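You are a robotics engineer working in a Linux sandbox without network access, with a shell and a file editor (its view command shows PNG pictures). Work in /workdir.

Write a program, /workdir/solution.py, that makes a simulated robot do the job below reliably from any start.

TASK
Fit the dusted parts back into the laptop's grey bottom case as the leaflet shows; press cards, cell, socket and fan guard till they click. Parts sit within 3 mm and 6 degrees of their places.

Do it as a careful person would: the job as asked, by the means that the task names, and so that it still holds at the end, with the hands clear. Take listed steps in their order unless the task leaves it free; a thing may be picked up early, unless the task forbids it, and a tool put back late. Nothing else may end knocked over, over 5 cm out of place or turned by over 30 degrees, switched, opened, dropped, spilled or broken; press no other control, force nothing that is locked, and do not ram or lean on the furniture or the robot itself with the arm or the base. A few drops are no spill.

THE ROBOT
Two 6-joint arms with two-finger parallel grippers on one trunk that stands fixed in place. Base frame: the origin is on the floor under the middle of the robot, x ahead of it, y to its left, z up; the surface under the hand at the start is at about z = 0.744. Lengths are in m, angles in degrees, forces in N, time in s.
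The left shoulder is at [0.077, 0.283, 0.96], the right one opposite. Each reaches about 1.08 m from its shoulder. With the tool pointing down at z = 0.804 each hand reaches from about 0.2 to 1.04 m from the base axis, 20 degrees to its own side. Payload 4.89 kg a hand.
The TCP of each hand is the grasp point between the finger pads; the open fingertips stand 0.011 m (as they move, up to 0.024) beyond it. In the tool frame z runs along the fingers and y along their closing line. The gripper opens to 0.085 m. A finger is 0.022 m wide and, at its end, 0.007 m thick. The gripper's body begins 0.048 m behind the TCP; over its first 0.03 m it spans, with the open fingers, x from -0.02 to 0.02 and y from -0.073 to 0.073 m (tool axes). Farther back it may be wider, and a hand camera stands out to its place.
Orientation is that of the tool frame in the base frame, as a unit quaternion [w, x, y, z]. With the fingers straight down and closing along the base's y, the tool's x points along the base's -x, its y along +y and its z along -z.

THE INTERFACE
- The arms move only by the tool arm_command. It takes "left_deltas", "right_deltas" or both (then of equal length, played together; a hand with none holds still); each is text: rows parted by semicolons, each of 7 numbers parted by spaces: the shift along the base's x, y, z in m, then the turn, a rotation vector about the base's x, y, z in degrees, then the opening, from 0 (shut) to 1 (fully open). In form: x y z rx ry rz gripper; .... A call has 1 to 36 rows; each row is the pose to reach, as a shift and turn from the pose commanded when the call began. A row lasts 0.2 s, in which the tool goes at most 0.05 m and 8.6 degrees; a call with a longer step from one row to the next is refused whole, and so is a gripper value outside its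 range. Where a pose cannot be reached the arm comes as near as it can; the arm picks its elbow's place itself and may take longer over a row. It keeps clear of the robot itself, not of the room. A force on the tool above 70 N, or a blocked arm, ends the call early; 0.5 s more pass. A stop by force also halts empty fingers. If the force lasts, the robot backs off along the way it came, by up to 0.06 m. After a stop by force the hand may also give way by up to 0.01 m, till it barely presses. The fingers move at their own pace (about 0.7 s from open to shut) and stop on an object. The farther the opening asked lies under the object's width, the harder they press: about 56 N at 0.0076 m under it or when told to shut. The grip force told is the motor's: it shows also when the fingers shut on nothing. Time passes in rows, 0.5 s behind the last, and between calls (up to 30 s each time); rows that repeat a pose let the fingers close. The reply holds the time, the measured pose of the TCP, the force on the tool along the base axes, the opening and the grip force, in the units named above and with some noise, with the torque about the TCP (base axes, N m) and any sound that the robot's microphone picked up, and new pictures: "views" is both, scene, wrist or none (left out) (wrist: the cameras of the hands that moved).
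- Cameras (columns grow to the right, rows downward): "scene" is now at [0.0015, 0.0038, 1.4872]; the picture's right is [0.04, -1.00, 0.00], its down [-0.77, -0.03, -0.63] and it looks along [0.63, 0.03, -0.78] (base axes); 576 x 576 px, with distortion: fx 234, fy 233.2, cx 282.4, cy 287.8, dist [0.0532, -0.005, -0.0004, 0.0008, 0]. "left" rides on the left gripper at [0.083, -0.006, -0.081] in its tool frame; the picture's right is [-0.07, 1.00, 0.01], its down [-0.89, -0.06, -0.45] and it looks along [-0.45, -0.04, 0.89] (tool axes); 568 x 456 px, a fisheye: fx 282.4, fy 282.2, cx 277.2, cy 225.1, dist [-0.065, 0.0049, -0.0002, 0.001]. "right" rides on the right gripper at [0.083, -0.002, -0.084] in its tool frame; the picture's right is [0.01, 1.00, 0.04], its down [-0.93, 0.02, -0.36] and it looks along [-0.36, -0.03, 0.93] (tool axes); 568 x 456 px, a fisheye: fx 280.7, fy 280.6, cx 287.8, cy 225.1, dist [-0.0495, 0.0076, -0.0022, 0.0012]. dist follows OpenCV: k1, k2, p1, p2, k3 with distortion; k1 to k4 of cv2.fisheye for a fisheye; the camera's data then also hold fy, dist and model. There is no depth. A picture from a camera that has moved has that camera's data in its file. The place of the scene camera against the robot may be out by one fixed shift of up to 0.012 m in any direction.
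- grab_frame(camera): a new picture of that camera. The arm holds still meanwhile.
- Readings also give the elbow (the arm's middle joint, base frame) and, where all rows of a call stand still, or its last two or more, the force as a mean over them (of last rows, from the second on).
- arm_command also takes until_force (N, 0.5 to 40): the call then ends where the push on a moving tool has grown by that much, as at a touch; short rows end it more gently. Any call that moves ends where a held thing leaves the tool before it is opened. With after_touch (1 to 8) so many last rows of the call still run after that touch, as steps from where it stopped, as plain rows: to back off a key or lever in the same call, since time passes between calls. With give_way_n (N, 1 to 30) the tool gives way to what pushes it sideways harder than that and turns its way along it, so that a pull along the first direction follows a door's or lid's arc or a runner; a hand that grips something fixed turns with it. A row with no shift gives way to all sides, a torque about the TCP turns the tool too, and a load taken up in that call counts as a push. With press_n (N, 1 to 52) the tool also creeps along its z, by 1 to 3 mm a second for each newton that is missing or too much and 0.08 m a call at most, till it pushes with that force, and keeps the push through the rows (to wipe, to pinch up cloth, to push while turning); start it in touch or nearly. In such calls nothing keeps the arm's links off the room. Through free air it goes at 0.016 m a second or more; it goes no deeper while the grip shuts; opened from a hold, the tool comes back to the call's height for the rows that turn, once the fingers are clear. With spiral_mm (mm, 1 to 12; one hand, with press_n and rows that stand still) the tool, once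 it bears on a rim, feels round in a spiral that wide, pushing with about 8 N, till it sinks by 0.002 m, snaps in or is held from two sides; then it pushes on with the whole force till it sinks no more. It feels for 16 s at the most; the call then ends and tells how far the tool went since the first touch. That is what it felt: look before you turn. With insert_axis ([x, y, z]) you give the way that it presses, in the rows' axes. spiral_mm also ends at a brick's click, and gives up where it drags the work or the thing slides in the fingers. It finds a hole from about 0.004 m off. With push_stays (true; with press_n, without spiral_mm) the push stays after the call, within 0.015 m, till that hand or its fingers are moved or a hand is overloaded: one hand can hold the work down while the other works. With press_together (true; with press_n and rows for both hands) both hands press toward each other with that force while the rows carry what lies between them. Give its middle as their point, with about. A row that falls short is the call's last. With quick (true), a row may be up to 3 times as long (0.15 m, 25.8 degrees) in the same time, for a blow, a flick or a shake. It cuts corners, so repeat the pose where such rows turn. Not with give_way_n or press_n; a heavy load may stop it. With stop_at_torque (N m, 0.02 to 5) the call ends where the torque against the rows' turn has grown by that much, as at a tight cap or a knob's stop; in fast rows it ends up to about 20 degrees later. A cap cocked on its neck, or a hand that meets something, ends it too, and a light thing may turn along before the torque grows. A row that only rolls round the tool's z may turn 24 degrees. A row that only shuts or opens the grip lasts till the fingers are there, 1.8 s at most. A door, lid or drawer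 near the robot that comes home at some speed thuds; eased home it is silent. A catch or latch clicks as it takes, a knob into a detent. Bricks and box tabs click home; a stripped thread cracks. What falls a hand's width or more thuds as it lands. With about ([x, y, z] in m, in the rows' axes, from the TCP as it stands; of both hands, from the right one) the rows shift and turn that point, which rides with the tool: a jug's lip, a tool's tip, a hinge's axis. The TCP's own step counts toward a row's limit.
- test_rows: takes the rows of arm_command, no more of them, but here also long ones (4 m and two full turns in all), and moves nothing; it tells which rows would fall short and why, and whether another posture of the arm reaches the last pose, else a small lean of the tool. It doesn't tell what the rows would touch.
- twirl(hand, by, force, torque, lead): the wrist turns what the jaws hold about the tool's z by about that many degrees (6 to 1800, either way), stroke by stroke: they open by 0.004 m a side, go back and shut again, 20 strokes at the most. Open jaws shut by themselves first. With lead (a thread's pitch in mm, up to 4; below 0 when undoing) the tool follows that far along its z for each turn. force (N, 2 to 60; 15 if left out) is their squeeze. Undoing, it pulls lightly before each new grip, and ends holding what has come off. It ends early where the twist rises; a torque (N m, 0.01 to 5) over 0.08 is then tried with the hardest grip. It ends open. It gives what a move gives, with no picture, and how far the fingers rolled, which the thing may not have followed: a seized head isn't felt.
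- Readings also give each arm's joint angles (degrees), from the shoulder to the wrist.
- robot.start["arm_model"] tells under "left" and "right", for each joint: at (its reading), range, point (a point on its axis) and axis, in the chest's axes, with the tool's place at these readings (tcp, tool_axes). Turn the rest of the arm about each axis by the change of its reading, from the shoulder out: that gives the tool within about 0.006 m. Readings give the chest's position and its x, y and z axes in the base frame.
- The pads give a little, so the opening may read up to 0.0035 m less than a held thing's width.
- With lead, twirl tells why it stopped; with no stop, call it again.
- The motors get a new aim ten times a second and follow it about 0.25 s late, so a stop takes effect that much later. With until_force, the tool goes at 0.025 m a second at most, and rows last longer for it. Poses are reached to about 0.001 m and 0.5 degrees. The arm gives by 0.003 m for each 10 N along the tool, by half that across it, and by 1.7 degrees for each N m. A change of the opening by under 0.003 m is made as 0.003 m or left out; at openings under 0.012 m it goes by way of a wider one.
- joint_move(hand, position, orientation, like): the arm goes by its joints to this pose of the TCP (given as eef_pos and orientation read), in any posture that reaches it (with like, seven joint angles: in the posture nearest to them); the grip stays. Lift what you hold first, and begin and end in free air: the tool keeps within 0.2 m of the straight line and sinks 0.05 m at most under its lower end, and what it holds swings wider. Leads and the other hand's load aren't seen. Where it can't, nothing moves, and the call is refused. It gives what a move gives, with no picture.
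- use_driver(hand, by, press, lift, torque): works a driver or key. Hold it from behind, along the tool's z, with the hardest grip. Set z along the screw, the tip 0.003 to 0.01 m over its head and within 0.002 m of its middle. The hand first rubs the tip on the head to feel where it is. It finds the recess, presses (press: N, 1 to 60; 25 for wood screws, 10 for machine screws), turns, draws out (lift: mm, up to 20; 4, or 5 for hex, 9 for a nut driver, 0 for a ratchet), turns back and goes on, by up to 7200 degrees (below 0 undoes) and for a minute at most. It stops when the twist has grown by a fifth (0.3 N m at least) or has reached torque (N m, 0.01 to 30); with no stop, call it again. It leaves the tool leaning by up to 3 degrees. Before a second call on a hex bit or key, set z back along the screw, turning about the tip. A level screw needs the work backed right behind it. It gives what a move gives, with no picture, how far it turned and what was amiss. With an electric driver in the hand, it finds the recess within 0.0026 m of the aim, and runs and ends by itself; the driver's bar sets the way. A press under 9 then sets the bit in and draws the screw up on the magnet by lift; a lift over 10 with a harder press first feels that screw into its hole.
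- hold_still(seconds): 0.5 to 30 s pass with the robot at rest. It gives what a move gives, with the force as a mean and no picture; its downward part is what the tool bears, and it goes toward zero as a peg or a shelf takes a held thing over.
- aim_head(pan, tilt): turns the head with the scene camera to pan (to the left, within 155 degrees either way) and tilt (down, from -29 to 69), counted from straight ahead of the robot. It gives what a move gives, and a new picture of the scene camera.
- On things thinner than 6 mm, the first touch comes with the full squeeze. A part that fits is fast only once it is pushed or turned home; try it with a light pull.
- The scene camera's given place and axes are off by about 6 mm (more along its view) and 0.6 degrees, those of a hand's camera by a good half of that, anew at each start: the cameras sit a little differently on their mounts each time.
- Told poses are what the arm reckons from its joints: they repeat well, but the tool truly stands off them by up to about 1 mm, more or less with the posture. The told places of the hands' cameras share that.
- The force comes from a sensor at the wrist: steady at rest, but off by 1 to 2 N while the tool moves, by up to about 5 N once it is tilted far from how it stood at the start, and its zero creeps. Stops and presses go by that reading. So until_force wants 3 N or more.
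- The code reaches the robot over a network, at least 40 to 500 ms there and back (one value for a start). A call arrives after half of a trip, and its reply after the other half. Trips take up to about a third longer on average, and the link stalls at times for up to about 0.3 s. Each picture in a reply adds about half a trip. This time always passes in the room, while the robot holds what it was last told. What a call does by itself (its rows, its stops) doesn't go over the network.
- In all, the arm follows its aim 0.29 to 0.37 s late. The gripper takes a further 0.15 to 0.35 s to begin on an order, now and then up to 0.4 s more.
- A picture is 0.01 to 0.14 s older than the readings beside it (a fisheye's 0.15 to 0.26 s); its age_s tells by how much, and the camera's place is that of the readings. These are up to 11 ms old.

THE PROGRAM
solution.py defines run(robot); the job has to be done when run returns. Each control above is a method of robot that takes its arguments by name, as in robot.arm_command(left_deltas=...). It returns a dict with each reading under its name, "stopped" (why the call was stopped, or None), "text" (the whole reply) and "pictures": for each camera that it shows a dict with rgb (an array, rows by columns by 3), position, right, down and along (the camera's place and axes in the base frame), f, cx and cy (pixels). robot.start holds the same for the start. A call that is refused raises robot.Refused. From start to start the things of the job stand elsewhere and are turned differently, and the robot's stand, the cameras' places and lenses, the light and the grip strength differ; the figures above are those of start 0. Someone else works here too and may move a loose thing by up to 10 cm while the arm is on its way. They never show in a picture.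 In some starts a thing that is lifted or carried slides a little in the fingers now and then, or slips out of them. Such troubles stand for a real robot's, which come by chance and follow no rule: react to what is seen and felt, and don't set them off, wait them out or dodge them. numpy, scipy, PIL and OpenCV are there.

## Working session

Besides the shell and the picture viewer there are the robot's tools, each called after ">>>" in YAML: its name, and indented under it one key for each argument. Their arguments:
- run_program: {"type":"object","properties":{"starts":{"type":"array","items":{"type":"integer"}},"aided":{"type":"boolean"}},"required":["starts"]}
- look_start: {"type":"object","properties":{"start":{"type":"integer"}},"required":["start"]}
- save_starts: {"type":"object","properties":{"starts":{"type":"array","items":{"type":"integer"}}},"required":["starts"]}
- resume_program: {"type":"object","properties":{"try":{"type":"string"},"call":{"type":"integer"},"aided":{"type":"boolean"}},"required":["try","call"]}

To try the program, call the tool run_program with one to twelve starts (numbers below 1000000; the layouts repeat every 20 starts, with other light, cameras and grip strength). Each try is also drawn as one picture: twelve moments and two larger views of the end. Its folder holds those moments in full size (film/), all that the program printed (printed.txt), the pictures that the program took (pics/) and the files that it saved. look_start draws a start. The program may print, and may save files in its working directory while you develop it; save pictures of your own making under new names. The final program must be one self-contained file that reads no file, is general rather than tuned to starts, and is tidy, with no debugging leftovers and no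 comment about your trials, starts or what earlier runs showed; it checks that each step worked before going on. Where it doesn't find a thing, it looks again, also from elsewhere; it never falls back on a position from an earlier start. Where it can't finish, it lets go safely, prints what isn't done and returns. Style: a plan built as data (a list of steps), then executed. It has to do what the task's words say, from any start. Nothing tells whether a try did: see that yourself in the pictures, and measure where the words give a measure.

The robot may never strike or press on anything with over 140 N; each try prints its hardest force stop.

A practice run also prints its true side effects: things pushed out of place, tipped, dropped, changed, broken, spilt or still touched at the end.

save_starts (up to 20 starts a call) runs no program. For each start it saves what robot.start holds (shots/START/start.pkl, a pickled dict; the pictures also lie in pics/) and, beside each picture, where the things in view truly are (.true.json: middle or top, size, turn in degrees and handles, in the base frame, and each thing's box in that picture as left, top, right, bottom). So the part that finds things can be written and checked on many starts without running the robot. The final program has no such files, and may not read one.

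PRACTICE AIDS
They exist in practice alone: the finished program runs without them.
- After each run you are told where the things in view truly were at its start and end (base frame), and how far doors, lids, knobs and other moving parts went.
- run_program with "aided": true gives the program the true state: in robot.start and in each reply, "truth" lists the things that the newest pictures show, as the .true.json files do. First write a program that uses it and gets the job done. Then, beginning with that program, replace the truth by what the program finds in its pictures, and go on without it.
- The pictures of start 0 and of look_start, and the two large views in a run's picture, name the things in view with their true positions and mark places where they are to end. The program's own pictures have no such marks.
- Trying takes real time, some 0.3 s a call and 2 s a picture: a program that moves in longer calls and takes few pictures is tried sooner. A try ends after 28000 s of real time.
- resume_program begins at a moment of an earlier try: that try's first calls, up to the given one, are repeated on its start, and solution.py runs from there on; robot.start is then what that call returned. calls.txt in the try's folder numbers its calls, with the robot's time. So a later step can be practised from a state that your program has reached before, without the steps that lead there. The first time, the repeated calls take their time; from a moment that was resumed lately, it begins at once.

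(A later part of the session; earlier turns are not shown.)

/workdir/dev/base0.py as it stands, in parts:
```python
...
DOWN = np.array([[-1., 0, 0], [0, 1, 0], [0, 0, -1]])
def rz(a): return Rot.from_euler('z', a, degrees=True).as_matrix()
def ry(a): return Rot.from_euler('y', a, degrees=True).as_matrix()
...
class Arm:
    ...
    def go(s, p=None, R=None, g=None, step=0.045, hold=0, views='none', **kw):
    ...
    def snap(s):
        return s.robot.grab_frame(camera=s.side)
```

```bash
cd /workdir; ls runs/004_start0 runs/004_start0/pics runs/004_start0/film; head -c 6000 runs/004_start0/printed.txt; cat runs/004_start0/calls.txt | cut -c1-200 | head -20
```

```text
runs/004_start0:
calls.txt
film
film.png
pics
printed.txt
solution.py

runs/004_start0/film:
00_0s.png
01_11s.png
02_16s.png
03_24s.png
04_29s.png
05_37s.png
06_42s.png
07_48s.png
08_54s.png
09_59s.png
10_65s.png
11_69s.png

runs/004_start0/pics:
000_left.json
000_left.png
000_right.json
000_right.png
000_scene.json
000_scene.png
003_left.json
003_left.png
006_left.json
006_left.png
009_left.json
009_left.png
012_left.json
012_left.png
015_left.json
015_left.png
018_left.json
018_left.png
021_left.json
021_left.png
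024_left.json
024_left.png
027_left.json
027_left.png
029_left.json
029_left.png
031_left.json
031_left.png
034_left.json
034_left.png
036_left.json
036_left.png
040_right.json
040_right.png
043_right.json
043_right.png
045_right.json
045_right.png
047_right.json
047_right.png
/workdir/runs/004_start0 ['.link', 'solution.py', 'printed.txt', 'pics']
['Refused', 'start']
{'name': 'dusted mainboard', 'centre': [0.716, 0.294, 0.767], 'size': [0.19, 0.11, 0.015], 'yaw': -172.0, 'tilt': 6, 'foot_top_z': [0.75, 0.784]}
{'name': 'laptop processor', 'centre': [0.631, 0.192, 0.76], 'size': [0.035, 0.035, 0.004], 'yaw': 100.0, 'tilt': 0, 'foot_top_z': [0.758, 0.762]}
{'name': 'copper heat pipe', 'centre': [0.732, 0.393, 0.757], 'size': [0.125, 0.064, 0.014], 'yaw': 87.0, 'tilt': 0, 'foot_top_z': [0.75, 0.763]}
{'name': 'laptop fan', 'centre': [0.648, 0.409, 0.755], 'size': [0.054, 0.054, 0.01], 'yaw': 168.0, 'tilt': 0, 'foot_top_z': [0.75, 0.76]}
{'name': 'laptop battery', 'centre': [0.903, -0.225, 0.756], 'size': [0.2, 0.054, 0.012], 'yaw': 92.0, 'tilt': 0, 'foot_top_z': [0.75, 0.762]}
{'name': 'laptop disk', 'centre': [0.818, -0.19, 0.763], 'size': [0.1, 0.07, 0.019], 'yaw': 85.0, 'tilt': 0, 'foot_top_z': [0.754, 0.773]}
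{'name': 'laptop speaker', 'centre': [0.724, -0.155, 0.755], 'size': [0.056, 0.016, 0.011], 'yaw': -141.0, 'tilt': 0, 'foot_top_z': [0.75, 0.761]}
{'name': 'laptop speaker', 'centre': [0.663, -0.26, 0.755], 'size': [0.056, 0.016, 0.011], 'yaw': -64.0, 'tilt': 0, 'foot_top_z': [0.75, 0.761]}
{'name': 'port board', 'centre': [0.815, -0.306, 0.762], 'size': [0.036, 0.062, 0.009], 'yaw': -87.0, 'tilt': 0, 'foot_top_z': [0.758, 0.767]}
{'name': 'steel fan guard', 'centre': [0.644, 0.331, 0.759], 'size': [0.058, 0.058, 0.005], 'yaw': 98.0, 'tilt': 0, 'foot_top_z': [0.757, 0.762]}
{'name': 'laptop memory card', 'centre': [0.641, 0.109, 0.759], 'size': [0.068, 0.03, 0.003], 'yaw': 64.0, 'tilt': 0, 'foot_top_z': [0.758, 0.761]}
{'name': 'laptop memory card', 'centre': [0.645, 0.01, 0.759], 'size': [0.068, 0.03, 0.003], 'yaw': 99.0, 'tilt': 0, 'foot_top_z': [0.758, 0.761]}
{'name': 'wireless card', 'centre': [0.644, -0.069, 0.759], 'size': [0.03, 0.027, 0.003], 'yaw': 73.0, 'tilt': 0, 'foot_top_z': [0.758, 0.761]}
{'name': 'flash card', 'centre': [0.652, -0.127, 0.759], 'size': [0.022, 0.042, 0.003], 'yaw': -93.0, 'tilt': 0, 'foot_top_z': [0.758, 0.761]}
{'name': 'charging socket', 'centre': [0.591, -0.009, 0.75], 'size': [0.018, 0.014, 0.012], 'yaw': 18.0, 'tilt': 0, 'foot_top_z': [0.744, 0.756]}
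{'name': 'blue work tray', 'centre': [0.771, 0.062, 0.753], 'size': [0.85, 0.34, 0.018], 'yaw': -87.0, 'tilt': 0, 'foot_top_z': [0.744, 0.762]}
time_s: 4.2
left_eef_pos: [0.7998, 0.1797, 0.9999]
left_orientation: [0.423, 0.001, 0.906, 0.001]
left_wrist_force: [-0.7, 0.8, 0.0]
left_torque: [-0.05, -0.04, -0.13]
left_gripper_width: 0.0851
left_finger_force: 0.1
left_joint angles: [10.6, 30.9, 0.0, 97.8, 178.3, 98.1, 6.7]
left_elbow: [0.274, 0.3732, 1.3239]
right_eef_pos: [0.55, -0.4004, 1.0502]
right_orientation: [0.001, 0.0, 1.0, 0.0]
right_wrist_force: [-0.3, 1.3, -1.3]
right_torque: [-0.18, -0.05, -0.02]
right_gripper_width: 0.0851
right_finger_force: 0.1
right_joint angles: [-13.5, -1.3, 0.0, 105.0, 103.7, 90.0, -13.5]
right_elbow: [0.053, -0.411, 1.385]
left joints allow a turn about the tool's z of: [180.0, -160.0]
chest position: [-0.0, 0.0001, 0.9599]
chest axes: [[1.0, -0.0001, 0.0], [0.0001, 1.0, -0.0001], [0.0, 0.0001, 1.0]]
head pan, tilt: [2.5, 50.8]
taken
dict_keys(['stopped', 'text', 'taken', 'truth', 'pictures'])
time_s: 10.5
left_eef_pos: [0.8701, 0.3, 0.9799]
left_orientation: [0.423, 0.001, 0.906, 0.0]
left_wrist_force: [-0.5, 0.4, 0.2]
left_torque: [-0.02, -0.01, -0.08]
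left_gripper_width: 0.0851
left_finger_force: 0.1
left_joint angles: [-1.3, 36.2, 0.0, 92.4, 178.7, 88.9, -1.0]
left_elbow: [0.3109, 0.4191, 1.3029]
right_eef_pos: [0.5501, -0.4001, 1.0501]
right_orientation: [0.0, 0.0, 1.0, 0.0]
right_wrist_force: [-0.4, 1.3, -1.3]
right_torque: [-0.18, -0.06, -0.02]
right_gripper_width: 0.0851
right_finger_force: 0.0
right_joint angles: [-13.5, -1.3, 0.0, 104.9, 103.7, 90.0, -13.5]
right_elbow: [0.053, -0.411, 1.385]
left joints allow a turn about the tool's z of: [170.0, -170.0]
chest position: [-0.0, 0.0001, 0.9599]
chest axes: [[1.0, 0.0, 0.0], [0.0, 1.0, 0.0], [0.0, 0.0, 1.0]]
head pan, tilt: [2.5, 50.8]
time_s: 16.1
left_eef_pos: [0.8695, 0.3001, 0.8607]
left_orientation: [0.423, 0.001, 0.906, 0.0]
left_wrist_force: [-0.8, 0.2, 0.3]
left_torque: [0.01, -0.03, -0.04]
left_gripper_width: 0.0851
left_finger_force: 0.1
left_joint angles: [-1.3, 47.6, 0.0, 94.1, 191.8, 89.0, -1.0]
left_elbow: [0.3741, 0.42, 1.247]
right_eef_pos: [0.55, -0.4001, 1.0502]
right_orientation: [0.0, 0.0, 1.0, 0.0]
right_wrist_force: [-0.3, 1.2, -1.2]
right_torque: [-0.17, -0.05, -0.03]
right_gripper_width: 0.0851
right_finger_force: 0.1
right_joint angles: [-13.5, -1.3, 0.0, 104.9, 103.7, 90.0, -13.5]
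right_elbow: [0.053, -0.411, 1.385]
left joints allow a turn about the tool's z of: [170.0, -170.0]
chest position: [-0.0, 0.0001, 0.9599]
chest axes: [[1.0, 0.0, 0.0], [0.0, 1.0, 0.0], [0.0, 0.0, 1.0]]
head pan, tilt: [2.5, 50.8]
time_s: 23.7
left_eef_pos: [0.87, 0.1799, 0.9801]
left_orientation: [0.423, 0.001, 0.906, 0.0]
left_wrist_force: [0.2, 0.5, -0.9]
left_torque: [-0.03, -0.07, -0.1]
left_gripper_width: 0.0851
left_finger_force: 0.0
left_joint angles: [9.5, 39.7, 0.0, 85.8, 175.3, 97.2, 6.0]
left_elbow: [0.3268, 0.368, 1.2869]
right_eef_pos: [0.5501, -0.4002, 1.0501]
right_orientation: [0.0, 0.0, 1.0, 0.0]
right_wrist_force: [-0.3, 1.2, -1.4]
right_torque: [-0.17, -0.04, -0.02]
right_gripper_width: 0.0851
right_finger_force: 0.1
right_joint angles: [-13.5, -1.2, 0.0, 104.9, 103.7, 90.0, -13.5]
right_elbow: [0.053, -0.411, 1.385]
left joints allow a turn about the tool's z of: [180.0, -160.0]
chest position: [-0.0, 0.0001, 0.9599]
chest axes: [[1.0, 0.0, 0.0], [0.0, 1.0, 0.0], [0.0, 0.0, 1.0]]
head pan, tilt: [2.5, 50.8]
time_s: 29.2
left_eef_pos: [0.8697, 0.1797, 0.8604]
left_orientation: [0.423, 0.001, 0.906, 0.0]
left_wrist_force: [-0.3, 0.5, 0.1]
left_torque: [-0.03, 0.0, -0.08]
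left_gripper_width: 0.0851
left_finger_force: 0.0
left_joint angles: [9.5, 50.5, 0.0, 81 1.9 s arm_command
2 4.2 s arm_command
3 4.2 s grab_frame
4 10.5 s arm_command
5 10.6 s grab_frame
6 16.1 s arm_command
7 16.2 s grab_frame
8 23.7 s arm_command
9 23.7 s grab_frame
10 29.2 s arm_command
11 29.3 s grab_frame
12 36.8 s arm_command
13 36.9 s grab_frame
14 42.4 s arm_command
15 42.4 s grab_frame
16 44.5 s arm_command
17 46.6 s arm_command
18 46.6 s grab_frame
19 48.2 s arm_command
20 48.2 s grab_frame
```

View /workdir/runs/004_start0/film.png

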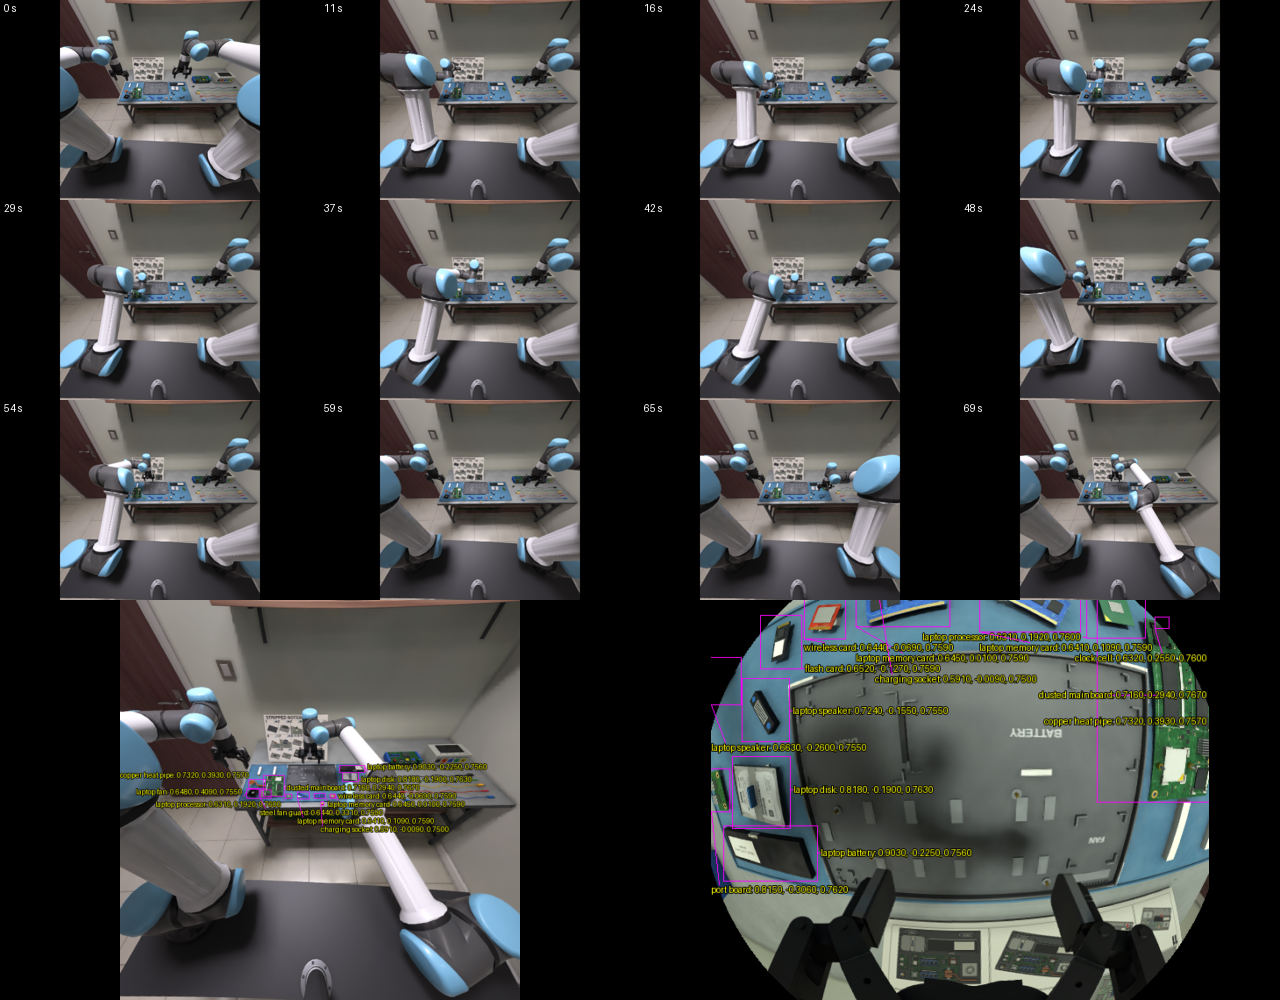

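```bash
cd /workdir/dev && cat > vt.py <<'E'
import numpy as np, cv2, json, glob, os
def load(path):
    path=path[:-4] if path.endswith('.png') else path
    c=json.load(open(path+'.json')); c['rgb']=cv2.imread(path+'.png')[:,:,::-1].copy()
    for k in('position','right','down','along','dist'): c[k]=np.array(c[k],float)
    return c
def project(c,P):
    P=np.asarray(P,float); R=np.array([c['right'],c['down'],c['along']])
    q=(P-c['position'])@R.T
    k=c['dist']
    if c['model']=='fisheye':
        r=np.hypot(q[...,0],q[...,1])+1e-12; th=np.arctan2(r,q[...,2]); t2=th*th
        s=th*(1+t2*(k[0]+t2*(k[1]+t2*(k[2]+t2*k[3]))))/r
        x,y=q[...,0]*s,q[...,1]*s
    else:
        x,y=q[...,0]/q[...,2],q[...,1]/q[...,2]; r2=x*x+y*y; s=1+r2*(k[0]+r2*(k[1]+r2*k[4]))
        x,y=x*s+2*k[2]*x*y+k[3]*(r2+2*x*x), y*s+k[2]*(r2+2*y*y)+2*k[3]*x*y
    return np.stack([c['f']*x+c['cx'],c['fy']*y+c['cy']],-1)
def ray(c,uv):
    K=np.array([[c['f'],0,c['cx']],[0,c['fy'],c['cy']],[0,0,1]])
    uv=np.array(uv,float).reshape(-1,1,2)
    n=(cv2.fisheye.undistortPoints(uv,K,c['dist']) if c['model']=='fisheye' else cv2.undistortPoints(uv,K,c['dist']))[:,0]
    d=np.c_[n,np.ones(len(n))]@np.array([c['right'],c['down'],c['along']])
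    return d/np.linalg.norm(d,axis=1,keepdims=True)
def onz(c,uv,z):
    d=ray(c,uv); return c['position']+d*((z-c['position'][2])/d[:,2:3])
def tri(cs,uvs):
    A=np.zeros((3,3));b=np.zeros(3)
    for c,uv in zip(cs,uvs):
        d=ray(c,uv)[0];M=np.eye(3)-np.outer(d,d);A+=M;b+=M@c['position']
    return np.linalg.solve(A,b)
def plane(c,o,u,v,w,h,res,interp=cv2.INTER_CUBIC):
    "o centre; u right; v down"
    nw,nh=int(round(w/res)),int(round(h/res))
    a=(np.arange(nw)-(nw-1)/2)*res;b=(np.arange(nh)-(nh-1)/2)*res
    P=np.array(o)+a[None,:,None]*np.array(u)+b[:,None,None]*np.array(v)
    uv=project(c,P).astype(np.float32)
    return cv2.remap(c['rgb'],uv[...,0],uv[...,1],interp)
def top(c,x,y,z,yaw,w,h,res):
    a=np.radians(yaw)
    return plane(c,[x,y,z],[np.cos(a),np.sin(a),0],[np.sin(a),-np.cos(a),0],w,h,res)
def save(name,im):
    os.makedirs('/workdir/v',exist_ok=True)
    im=np.clip(im,0,255).astype(np.uint8)
    cv2.imwrite('/workdir/v/'+name+'.png',im[:,:,::-1] if im.ndim==3 else im)
def grid(ims,n):
    h=max(i.shape[0] for i in ims);w=max(i.shape[1] for i in ims)
    out=np.zeros((h*((len(ims)+n-1)//n),w*n,3),np.uint8)
    for k,i in enumerate(ims):
        if i.ndim==2:i=np.dstack([i]*3)
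        out[k//n*h:k//n*h+i.shape[0],k%n*w:k%n*w+i.shape[1]]=np.clip(i,0,255)
    return out
def gam(im,g=0.7): return (255*(im/255.)**g).astype(np.uint8)
E
python3 -c "
from vt import *
ims=[load('../runs/004_start0/pics/%03d_left'%i)['rgb'][::-1,::-1] for i in (6,12,18,9,15,21)]
save('leaf',grid(ims,3))
"
```

```text
(no output)
```

View /workdir/v/leaf.png

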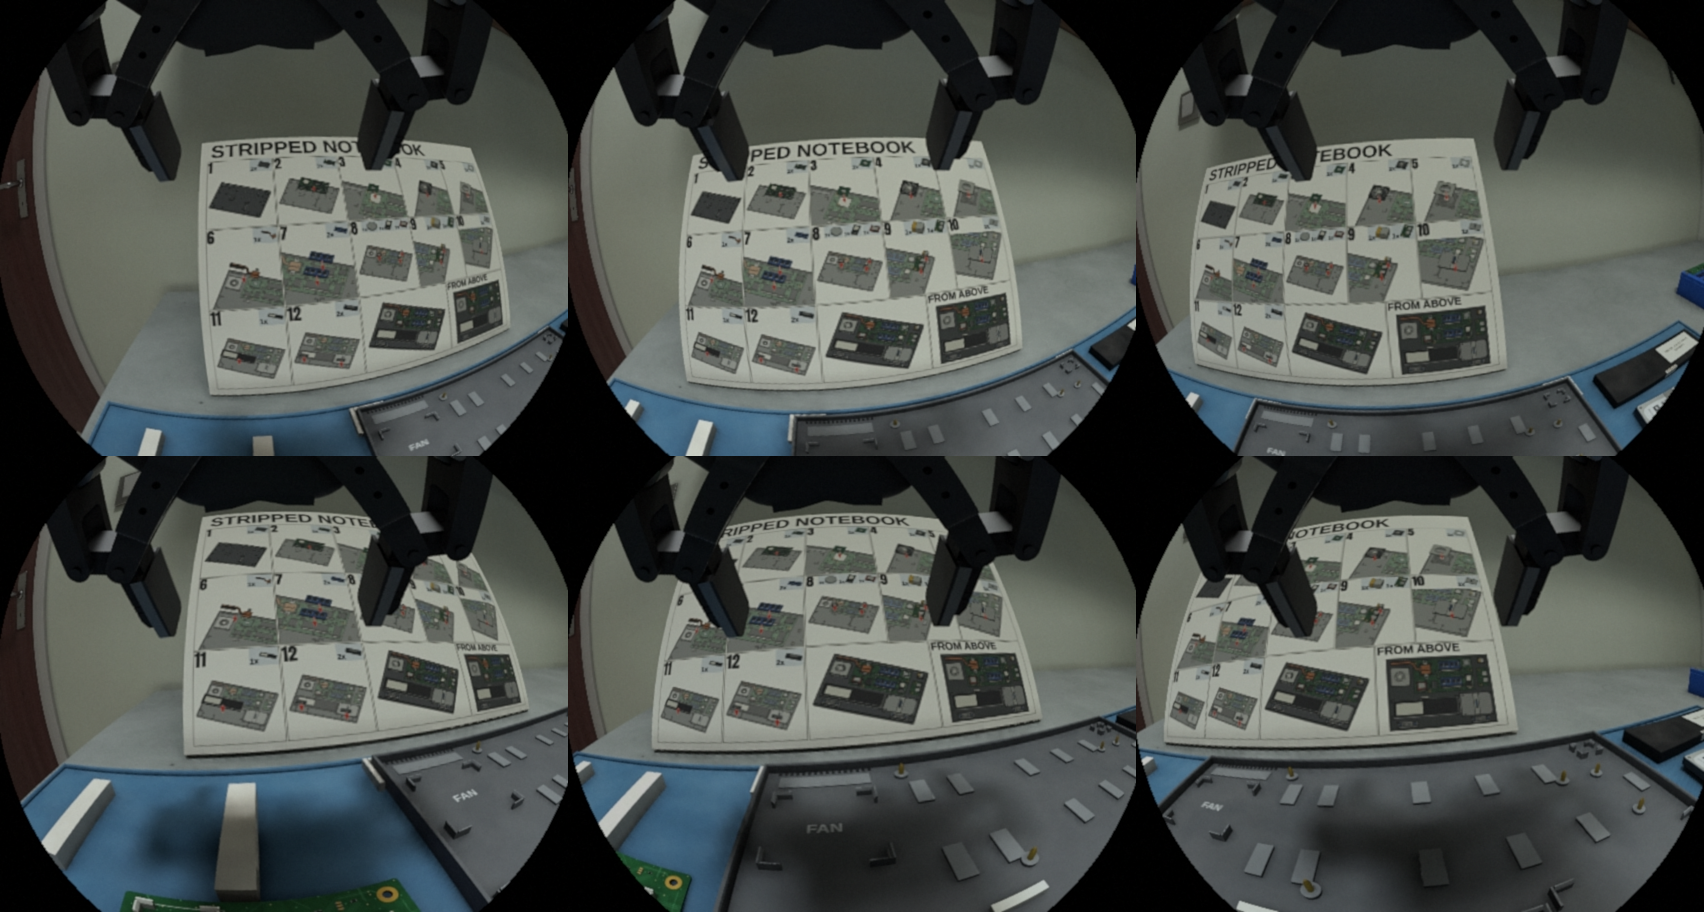

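```bash
cd /workdir/dev && python3 -c "
from vt import *
cs=[load('../runs/004_start0/pics/%03d_left'%i) for i in (6,12,18,9,15,21)]
def f(k,x,y): return (567-(x-568*(k%3)),455-(y-456*(k//3)))
def T(l): return tri([cs[k] for k,_,_ in l],[f(*a) for a in l])
print('TL',T([(0,202,143),(1,694,155),(2,1205,168),(3,202,516)]))
print('BL',T([(0,210,394),(1,688,381),(2,1194,363),(3,185,755),(4,653,750),(5,1165,744)]))
print('BR',T([(0,510,329),(1,1022,350),(2,1506,369),(3,528,710),(4,1041,720),(5,1517,732)]))
print('TR',T([(0,471,148),(2,1474,139),(5,1469,517)]))
ims=[]
for s in range(20):
    c=load('../shots/%d/pics/000_scene'%s)
    im=c['rgb']
    import json
    th=json.load(open('../shots/%d/pics/000_scene.true.json'%s))['things']
    b=np.array([t['box'] for t in th]); 
    x=int((b[:,0].min()+b[:,2].max())/2); y=int(b[:,1].min())
    ims.append(cv2.resize(im[max(0,y-115):y+65,x-120:x+120],None,fx=2,fy=2,interpolation=cv2.INTER_CUBIC))
save('sc',grid(ims[:12],4));save('sc2',grid(ims[12:],4))
"
```

```text
TL [1.10693777 0.38612149 1.00475266]
BL [0.95957304 0.37939188 0.74426927]
BR [ 0.98545155 -0.03881897  0.74022874]
TR [ 1.13536322 -0.03347061  1.0005707 ]Traceback (most recent call last):
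  File "<string>", line 16, in <module>
    b=np.array([t['box'] for t in th]);
                ~^^^^^^^
KeyError: 'box'
```

View /workdir/v/sc.png

```text
The path /workdir/v/sc.png does not exist. Please provide a valid path.
```

```bash
cd /workdir/dev && python3 -c "
from vt import *
ims=[]
for s in range(20):
    c=load('../shots/%d/pics/000_scene'%s)
    im=c['rgb']
    import json
    th=json.load(open('../shots/%d/pics/000_scene.true.json'%s))['things']
    print([t for t in th if 'box' not in t])
    b=np.array([t['box'] for t in th if 'box' in t]); 
    x=int((b[:,0].min()+b[:,2].max())/2); y=int(b[:,1].min())
    ims.append(cv2.resize(im[max(0,y-115):y+65,x-120:x+120],None,fx=2,fy=2,interpolation=cv2.INTER_CUBIC))
save('sc',grid(ims[:12],4));save('sc2',grid(ims[12:],4))
"
```

```text
[]
[{'name': 'copper heat pipe', 'centre': [0.674, 0.262, 0.753], 'size': [0.125, 0.064, 0.014], 'yaw': 90.0, 'tilt': 3, 'foot_top_z': [0.744, 0.761]}]
[{'name': 'clock cell', 'centre': [0.673, 0.231, 0.749], 'size': [0.02, 0.02, 0.003], 'yaw': 79.0, 'tilt': 0, 'foot_top_z': [0.747, 0.75]}]
[{'name': 'clock cell', 'centre': [0.664, 0.008, 0.756], 'size': [0.02, 0.02, 0.003], 'yaw': 82.0, 'tilt': 0, 'foot_top_z': [0.754, 0.757]}]
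[]
[{'name': 'laptop speaker', 'centre': [0.8, -0.393, 0.754], 'size': [0.056, 0.016, 0.011], 'yaw': 122.0, 'tilt': 0, 'foot_top_z': [0.749, 0.76]}, {'name': 'charging socket', 'centre': [0.706, -0.346, 0.755], 'size': [0.018, 0.014, 0.012], 'yaw': 167.0, 'tilt': 0, 'foot_top_z': [0.749, 0.761]}]
[]
[{'name': 'clock cell', 'centre': [0.678, 0.178, 0.764], 'size': [0.02, 0.02, 0.003], 'yaw': -79.0, 'tilt': 0, 'foot_top_z': [0.762, 0.765]}, {'name': 'charging socket', 'centre': [0.65, -0.365, 0.76], 'size': [0.018, 0.014, 0.012], 'yaw': 130.0, 'tilt': 0, 'foot_top_z': [0.754, 0.766]}]
[{'name': 'clock cell', 'centre': [0.635, 0.111, 0.747], 'size': [0.02, 0.02, 0.003], 'yaw': 79.0, 'tilt': 0, 'foot_top_z': [0.746, 0.749]}]
[]
[]
[]
[{'name': 'copper heat pipe', 'centre': [0.676, 0.392, 0.748], 'size': [0.125, 0.064, 0.014], 'yaw': 95.0, 'tilt': 0, 'foot_top_z': [0.741, 0.755]}, {'name': 'steel fan guard', 'centre': [0.601, 0.334, 0.751], 'size': [0.058, 0.058, 0.005], 'yaw': -85.0, 'tilt': 0, 'foot_top_z': [0.748, 0.753]}, {'name': 'clock cell', 'centre': [0.591, 0.256, 0.751], 'size': [0.02, 0.02, 0.003], 'yaw': 92.0, 'tilt': 0, 'foot_top_z': [0.749, 0.752]}]
[{'name': 'steel fan guard', 'centre': [0.546, 0.141, 0.754], 'size': [0.058, 0.058, 0.005], 'yaw': -90.0, 'tilt': 0, 'foot_top_z': [0.751, 0.757]}]
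[{'name': 'copper heat pipe', 'centre': [0.716, 0.384, 0.746], 'size': [0.125, 0.064, 0.014], 'yaw': 92.0, 'tilt': 0, 'foot_top_z': [0.739, 0.753]}, {'name': 'clock cell', 'centre': [0.615, 0.268, 0.749], 'size': [0.02, 0.02, 0.003], 'yaw': -68.0, 'tilt': 0, 'foot_top_z': [0.747, 0.751]}, {'name': 'charging socket', 'centre': [0.618, -0.277, 0.745], 'size': [0.018, 0.014, 0.012], 'yaw': -41.0, 'tilt': 0, 'foot_top_z': [0.739, 0.751]}]
[{'name': 'clock cell', 'centre': [0.619, 0.242, 0.756], 'size': [0.02, 0.02, 0.003], 'yaw': 84.0, 'tilt': 0, 'foot_top_z': [0.754, 0.758]}]
[]
[{'name': 'copper heat pipe', 'centre': [0.756, 0.299, 0.759], 'size': [0.125, 0.064, 0.014], 'yaw': -91.0, 'tilt': 0, 'foot_top_z': [0.752, 0.766]}]
[]
[]
```

View /workdir/v/sc.png

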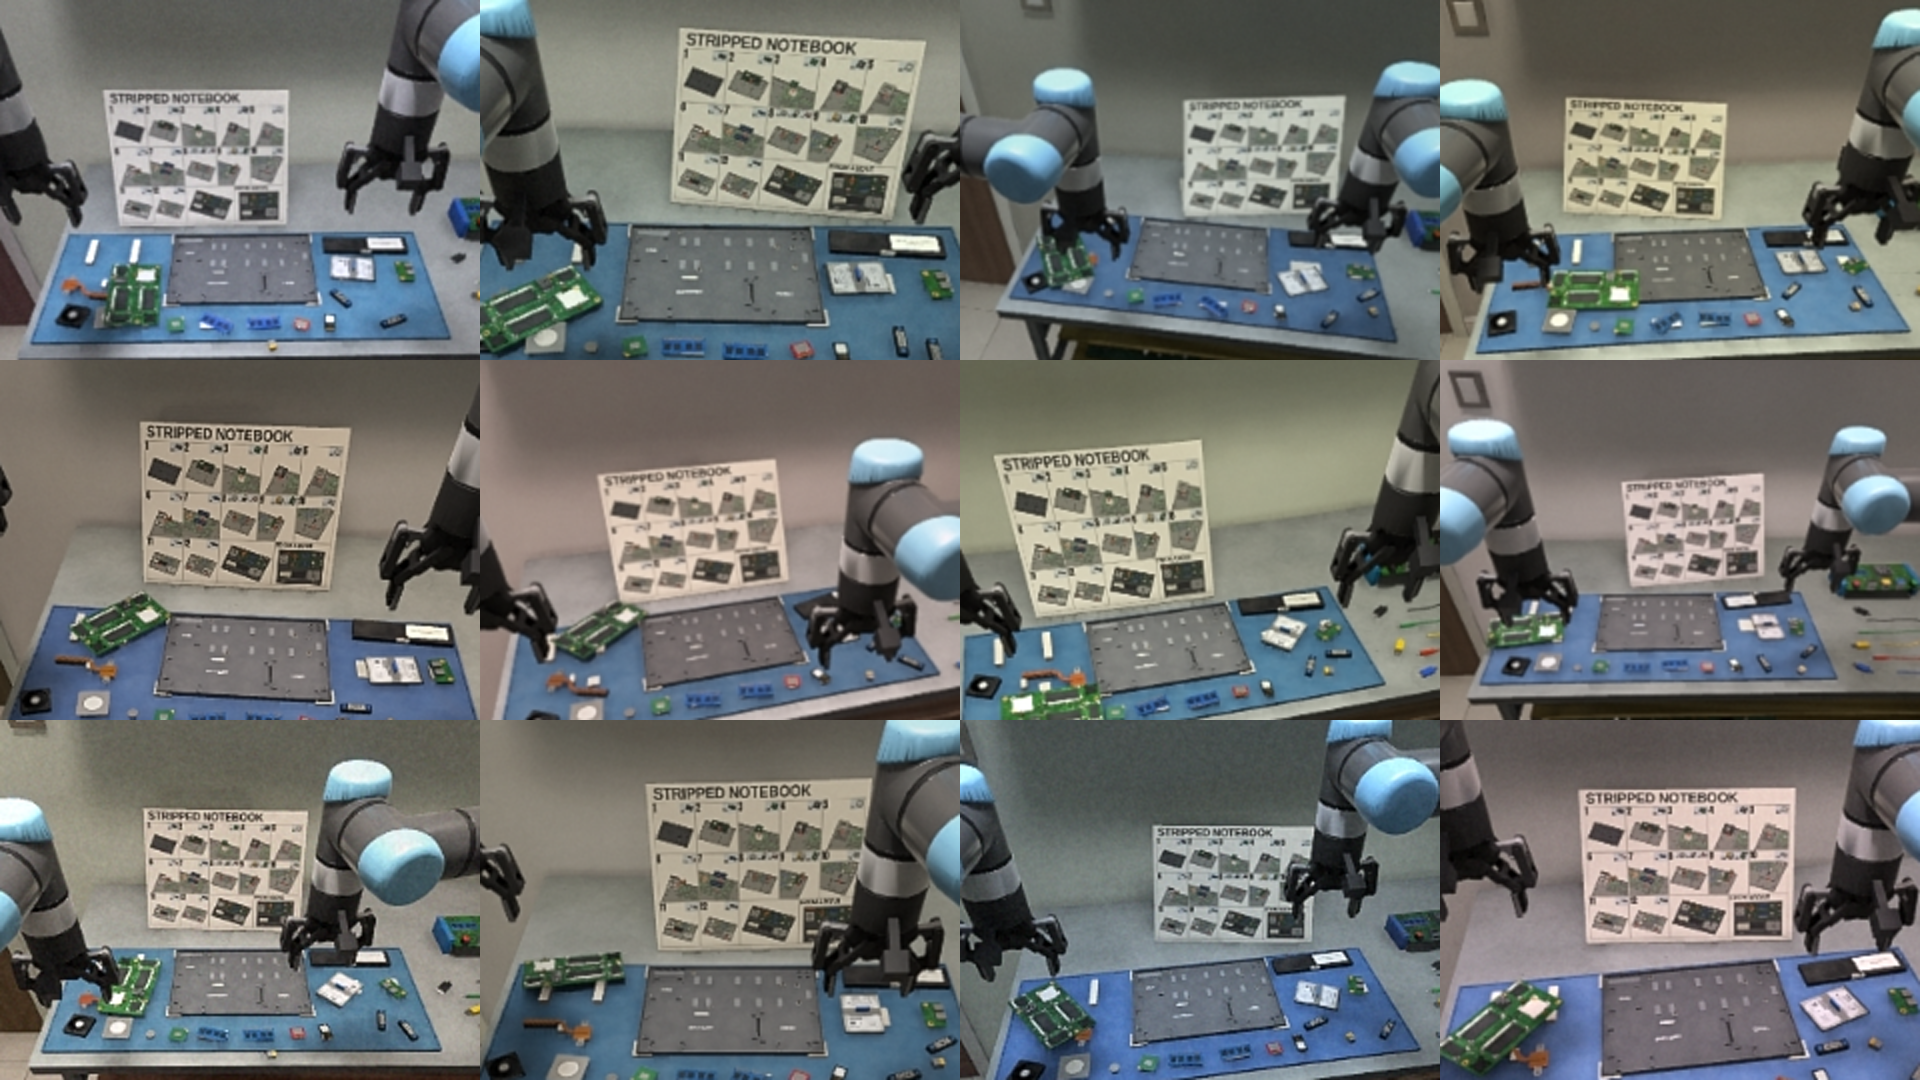

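View /workdir/v/sc2.png

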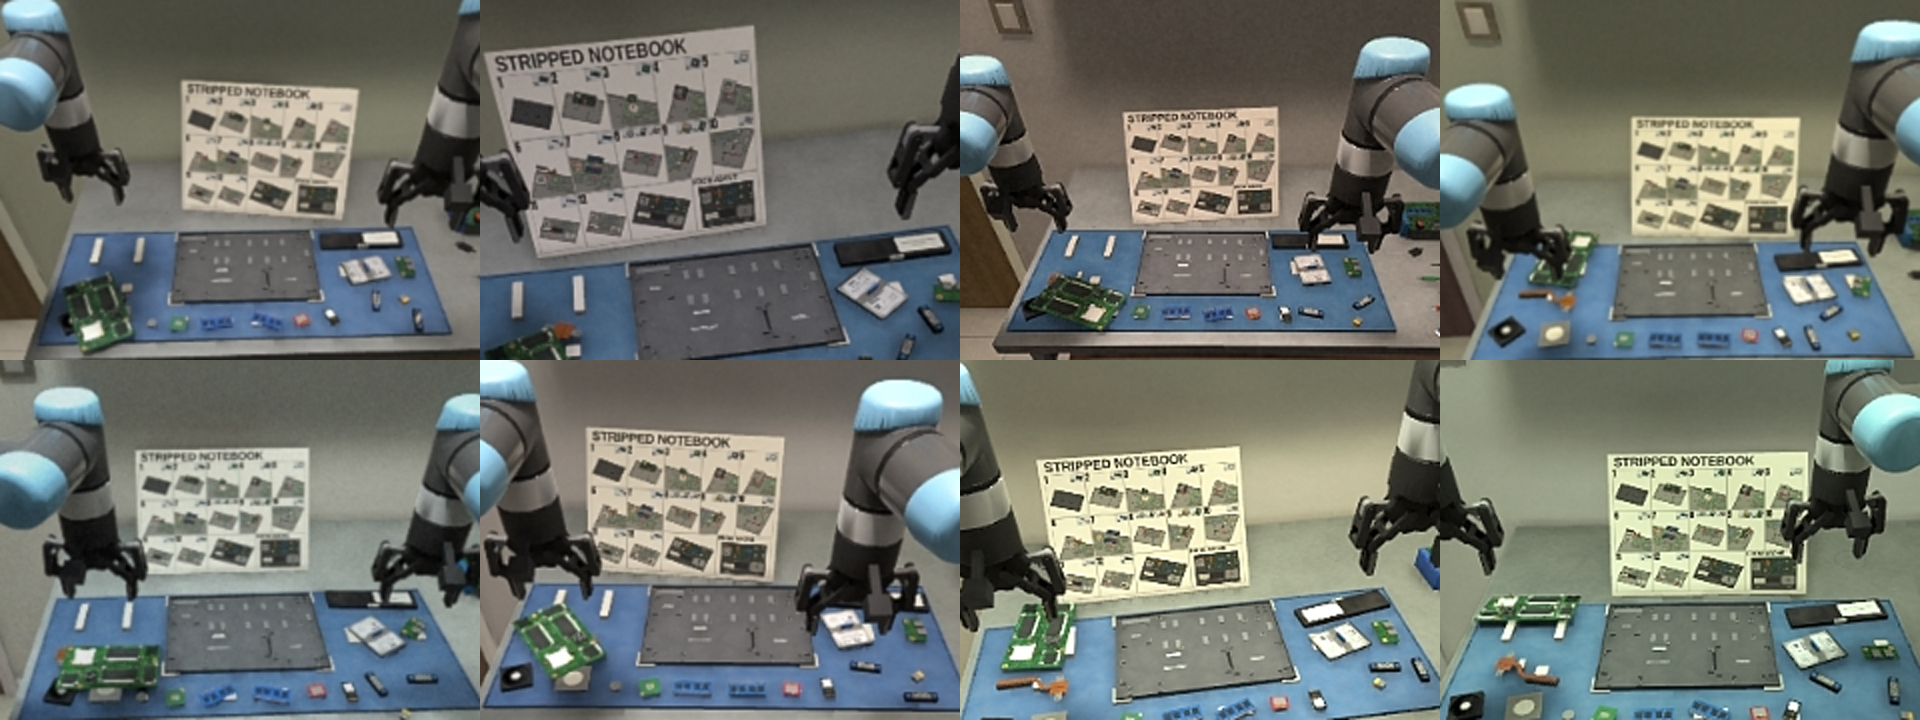

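```bash
cd /workdir && python3 - <<'E'
import json,collections
by=collections.defaultdict(list)
for s in range(20):
    seen={}
    for c in ['scene','left','right']:
        for t in json.load(open(f'shots/{s}/pics/000_{c}.true.json'))['things']:
            seen[(t['name'],tuple(t['centre']))]=t
    z0=min(t['foot_top_z'][0] for t in seen.values() if t['name']=='laptop battery')
    for t in seen.values(): by[t['name']].append((s,t,z0))
for n,l in by.items():
    print(n, set(tuple(t['size']) for s,t,z in l))
    print('   '+' '.join('%d:(%d,t%d,z%d)'%(s,t['yaw'],t['tilt'],round((t['foot_top_z'][0]-z)*1000)) for s,t,z in l))
    print('   x',min(t['centre'][0] for s,t,z in l),max(t['centre'][0] for s,t,z in l),'y',min(t['centre'][1] for s,t,z in l),max(t['centre'][1] for s,t,z in l))
E
```

```text
dusted mainboard {(0.19, 0.11, 0.015)}
   0:(-172,t6,z0) 1:(126,t3,z8) 2:(-152,t0,z14) 3:(84,t1,z11) 4:(135,t0,z12) 5:(136,t4,z5) 6:(-83,t0,z13) 7:(98,t0,z14) 8:(-14,t1,z12) 9:(-76,t12,z-6) 10:(-145,t1,z12) 11:(143,t1,z12) 12:(29,t1,z11) 13:(21,t1,z12) 14:(71,t1,z12) 15:(175,t0,z12) 16:(-84,t0,z13) 17:(36,t0,z14) 18:(-8,t0,z12) 19:(-98,t14,z-6)
   x 0.571 0.955 y 0.004 0.376
laptop processor {(0.035, 0.035, 0.004)}
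   0:(100,t0,z8) 1:(-75,t0,z8) 2:(109,t0,z8) 3:(-105,t0,z8) 4:(91,t0,z8) 5:(93,t0,z8) 6:(90,t0,z8) 7:(76,t0,z8) 8:(70,t0,z8) 9:(-112,t0,z8) 10:(-109,t0,z8) 11:(-99,t0,z8) 12:(84,t0,z8) 13:(-115,t0,z8) 14:(77,t0,z8) 15:(-89,t0,z8) 16:(103,t0,z8) 17:(-80,t0,z8) 18:(70,t0,z8) 19:(-113,t0,z8)
   x 0.519 0.699 y -0.051 0.208
copper heat pipe {(0.125, 0.064, 0.014)}
   0:(87,t0,z0) 1:(90,t3,z-3) 2:(-80,t0,z0) 3:(-90,t0,z0) 4:(-88,t0,z0) 5:(77,t0,z0) 6:(-85,t10,z-8) 8:(85,t0,z0) 9:(-89,t0,z0) 10:(-97,t0,z0) 11:(-88,t0,z0) 12:(95,t0,z0) 13:(-22,t0,z0) 14:(92,t0,z0) 15:(-84,t0,z0) 16:(89,t0,z0) 17:(-91,t0,z0) 18:(-91,t0,z0) 19:(73,t0,z0)
   x 0.618 0.791 y 0.12 0.393
laptop fan {(0.054, 0.054, 0.01)}
   0:(168,t0,z0) 1:(-91,t0,z0) 2:(-140,t0,z0) 3:(-85,t0,z0) 4:(-163,t0,z0) 5:(154,t0,z0) 6:(-15,t0,z0) 7:(-102,t0,z0) 8:(-111,t0,z0) 9:(120,t0,z0) 10:(-20,t0,z0) 11:(-175,t0,z0) 12:(35,t0,z0) 13:(-5,t0,z0) 14:(-147,t0,z0) 15:(52,t0,z0) 16:(-7,t0,z0) 17:(15,t0,z0) 18:(-13,t0,z0) 19:(-174,t0,z0)
   x 0.505 0.771 y 0.191 0.45
laptop battery {(0.2, 0.054, 0.012)}
   0:(92,t0,z0) 1:(85,t0,z0) 2:(93,t0,z0) 3:(85,t0,z0) 4:(88,t0,z0) 5:(110,t0,z0) 6:(92,t0,z0) 7:(-84,t0,z0) 8:(84,t0,z0) 9:(89,t0,z0) 10:(93,t0,z0) 11:(96,t0,z0) 12:(96,t0,z0) 13:(91,t0,z0) 14:(92,t0,z0) 15:(102,t0,z0) 16:(93,t0,z0) 17:(83,t0,z0) 18:(-81,t0,z0) 19:(91,t0,z0)
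   x 0.781 0.978 y -0.516 -0.201
laptop disk {(0.1, 0.07, 0.019)}
   0:(85,t0,z4) 1:(-88,t0,z4) 2:(112,t3,z0) 3:(89,t0,z4) 4:(96,t0,z4) 5:(97,t6,z0) 6:(-35,t0,z4) 7:(-176,t5,z0) 8:(-48,t0,z4) 9:(-179,t0,z4) 10:(66,t0,z4) 11:(111,t0,z4) 12:(-72,t0,z4) 13:(-144,t0,z4) 14:(10,t0,z4) 15:(109,t0,z4) 16:(36,t0,z4) 17:(13,t0,z4) 18:(106,t0,z4) 19:(104,t0,z4)
   x 0.682 0.872 y -0.472 -0.19
laptop speaker {(0.056, 0.016, 0.011)}
   0:(-141,t0,z0) 0:(-64,t0,z0) 1:(-5,t0,z0) 1:(-3,t0,z0) 2:(126,t0,z0) 2:(-35,t0,z0) 3:(127,t0,z0) 3:(3,t0,z0) 4:(91,t0,z0) 4:(-85,t0,z0) 5:(45,t0,z0) 5:(122,t0,z0) 6:(-22,t0,z0) 6:(-97,t0,z0) 7:(-47,t0,z0) 7:(13,t0,z0) 8:(164,t0,z0) 8:(12,t0,z0) 9:(106,t0,z0) 9:(119,t0,z0) 10:(-70,t0,z0) 10:(-44,t0,z0) 11:(-46,t0,z0) 11:(100,t0,z0) 12:(178,t0,z0) 12:(176,t0,z0) 13:(-168,t0,z0) 13:(-33,t0,z0) 14:(80,t0,z0) 14:(125,t0,z0) 15:(12,t0,z0) 15:(-50,t0,z0) 16:(-155,t0,z0) 16:(96,t0,z0) 17:(-92,t0,z0) 17:(-99,t0,z0) 18:(174,t0,z0) 18:(82,t0,z0) 19:(-135,t0,z0) 19:(-20,t0,z0)
   x 0.533 0.8 y -0.563 -0.155
port board {(0.036, 0.062, 0.009)}
   0:(-87,t0,z8) 1:(-86,t0,z8) 2:(-8,t0,z8) 3:(25,t7,z3) 4:(100,t0,z8) 5:(138,t7,z2) 6:(39,t0,z8) 7:(74,t0,z8) 8:(115,t0,z8) 9:(-89,t0,z8) 10:(-107,t0,z8) 11:(-88,t0,z8) 12:(-85,t0,z8) 13:(-11,t0,z8) 14:(-88,t0,z8) 15:(73,t0,z8) 16:(-125,t0,z8) 17:(-91,t0,z8) 18:(-91,t0,z8) 19:(176,t0,z8)
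   x 0.663 0.883 y -0.592 -0.296
steel fan guard {(0.058, 0.058, 0.005)}
   0:(98,t0,z7) 1:(-85,t0,z7) 2:(82,t0,z7) 3:(79,t0,z7) 4:(-81,t0,z7) 5:(94,t0,z7) 7:(-94,t0,z7) 8:(82,t0,z7) 9:(-97,t0,z7) 10:(-89,t0,z7) 11:(-89,t0,z7) 12:(-85,t0,z7) 13:(-90,t0,z7) 15:(103,t0,z7) 16:(-84,t0,z7) 17:(91,t0,z7) 18:(-91,t0,z7) 19:(92,t0,z7)
   x 0.531 0.702 y 0.078 0.334
laptop memory card {(0.068, 0.03, 0.003)}
   0:(64,t0,z8) 0:(99,t0,z8) 1:(90,t0,z8) 1:(86,t0,z8) 2:(-75,t0,z8) 2:(-125,t0,z8) 3:(119,t0,z8) 3:(78,t0,z8) 4:(101,t0,z8) 4:(88,t0,z8) 5:(83,t0,z8) 5:(84,t0,z8) 6:(109,t0,z8) 6:(-77,t0,z8) 7:(88,t0,z8) 7:(-87,t0,z8) 8:(-109,t0,z8) 8:(87,t0,z8) 9:(-95,t0,z8) 9:(74,t0,z8) 10:(86,t0,z8) 10:(-86,t0,z8) 11:(-95,t0,z8) 11:(80,t0,z8) 12:(102,t0,z8) 12:(74,t0,z8) 13:(70,t0,z8) 13:(100,t0,z8) 14:(-81,t0,z8) 14:(106,t0,z8) 15:(-89,t0,z8) 15:(-89,t0,z8) 16:(123,t0,z8) 16:(-97,t0,z8) 17:(-94,t0,z8) 17:(90,t0,z8) 18:(-85,t0,z8) 18:(-70,t0,z8) 19:(-96,t0,z8) 19:(-123,t0,z8)
   x 0.52 0.707 y -0.235 0.127
wireless card {(0.03, 0.027, 0.003)}
   0:(73,t0,z8) 1:(-71,t0,z8) 2:(78,t0,z8) 3:(-85,t0,z8) 4:(-107,t0,z8) 5:(85,t0,z8) 6:(-86,t0,z8) 7:(-99,t0,z8) 8:(-87,t0,z8) 9:(65,t0,z8) 10:(-84,t0,z8) 11:(62,t0,z8) 12:(-63,t0,z8) 13:(67,t0,z8) 14:(-74,t0,z8) 15:(-99,t0,z8) 16:(109,t0,z8) 17:(78,t0,z8) 18:(-95,t0,z8) 19:(-90,t0,z8)
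   x 0.529 0.718 y -0.311 -0.047
flash card {(0.022, 0.042, 0.003)}
   0:(-93,t0,z8) 1:(-88,t0,z8) 2:(-79,t0,z8) 3:(-75,t0,z8) 4:(90,t0,z8) 5:(-57,t0,z8) 6:(-86,t0,z8) 7:(-67,t0,z8) 8:(-84,t0,z8) 9:(-112,t0,z8) 10:(93,t0,z8) 11:(-82,t0,z8) 12:(-66,t0,z8) 13:(78,t0,z8) 14:(-78,t0,z8) 15:(-61,t0,z8) 16:(-82,t0,z8) 17:(-87,t0,z8) 18:(91,t0,z8) 19:(-120,t0,z8)
   x 0.532 0.723 y -0.377 -0.12
charging socket {(0.018, 0.014, 0.012)}
   0:(18,t0,z-6) 1:(-2,t0,z-6) 2:(-154,t0,z0) 3:(94,t0,z0) 4:(134,t0,z0) 5:(167,t0,z0) 6:(-97,t0,z0) 7:(130,t0,z0) 8:(90,t0,z-6) 9:(99,t0,z0) 10:(-173,t0,z0) 11:(-134,t0,z0) 12:(34,t0,z0) 13:(89,t0,z0) 14:(-41,t0,z0) 15:(28,t0,z0) 16:(145,t0,z-6) 17:(121,t0,z0) 18:(-142,t0,z0) 19:(69,t0,z0)
   x 0.516 0.753 y -0.531 -0.009
blue work tray {(0.85, 0.34, 0.018)}
   0:(-87,t0,z-6) 14:(-88,t0,z-6)
   x 0.753 0.771 y 0.062 0.073
clock cell {(0.02, 0.02, 0.003)}
   1:(90,t0,z8) 2:(79,t0,z8) 3:(82,t0,z8) 4:(-108,t0,z8) 5:(-99,t0,z8) 7:(-79,t0,z8) 8:(79,t0,z8) 9:(-69,t0,z8) 10:(-63,t0,z8) 11:(-104,t0,z8) 12:(92,t0,z8) 13:(-82,t0,z8) 14:(-68,t0,z8) 15:(84,t0,z8) 16:(-85,t0,z8) 17:(90,t0,z8) 18:(-107,t0,z8) 19:(-93,t0,z8)
   x 0.516 0.692 y 0.008 0.268
blue plug {(0.016, 0.009, 0.049)}
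   6:(22,t90,z-6) 7:(-38,t90,z-6)
   x 0.66 0.724 y -0.566 -0.521
yellow plug {(0.015, 0.013, 0.053)}
   6:(63,t90,z-6)
   x 0.805 0.805 y -0.531 -0.531
```

```bash
cd /workdir/dev && cat > ex2.py <<'E'
def run(robot):
    L, R = Arm(robot, 'left'), Arm(robot, 'right')
    R.go([0.55, -0.4, 1.05])
    BL=np.array([0.9596, 0.3794, 0.743]);BR=np.array([0.9855,-0.0388,0.743]);TL=np.array([1.107,0.386,1.003])
    u=(BR-BL)/np.linalg.norm(BR-BL); v=(TL-BL)/np.linalg.norm(TL-BL); n=np.cross(u,v)
    L.go([0.7,0.3,1.0], rz(150)@DOWN, g=1)
    Rt = ry(-65)@rz(150)@DOWN
    r=L.go([0.85,0.3,1.0], Rt); print(r['text'])
    cam=np.array([0.083,-0.006,-0.081])
    for b,al in ((0.235,(0.05,0.13,0.21,0.29,0.37)),(0.145,(0.37,0.29,0.21,0.13,0.05)),(0.055,(0.05,0.13,0.23,0.35))):
        for a in al:
            tgt=BL+u*a+v*b
            d=Rt@np.array([-0.25,0,1.0])
            # TCP 0.035 off the sheet
            off=Rt@cam
            t=(0.035+off@n)/-(d@n)
            p=tgt-d*t-off
            if p[2]<0.81: p=p+v*(0.81-p[2])/v[2]
            r=L.go(p,Rt,step=0.03); print(p,L.p,L.f)
            L.snap()
    L.go([0.85,0.3,1.0])
E
cat base0.py ex2.py > ../solution.py
```

```text
(no output)
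```

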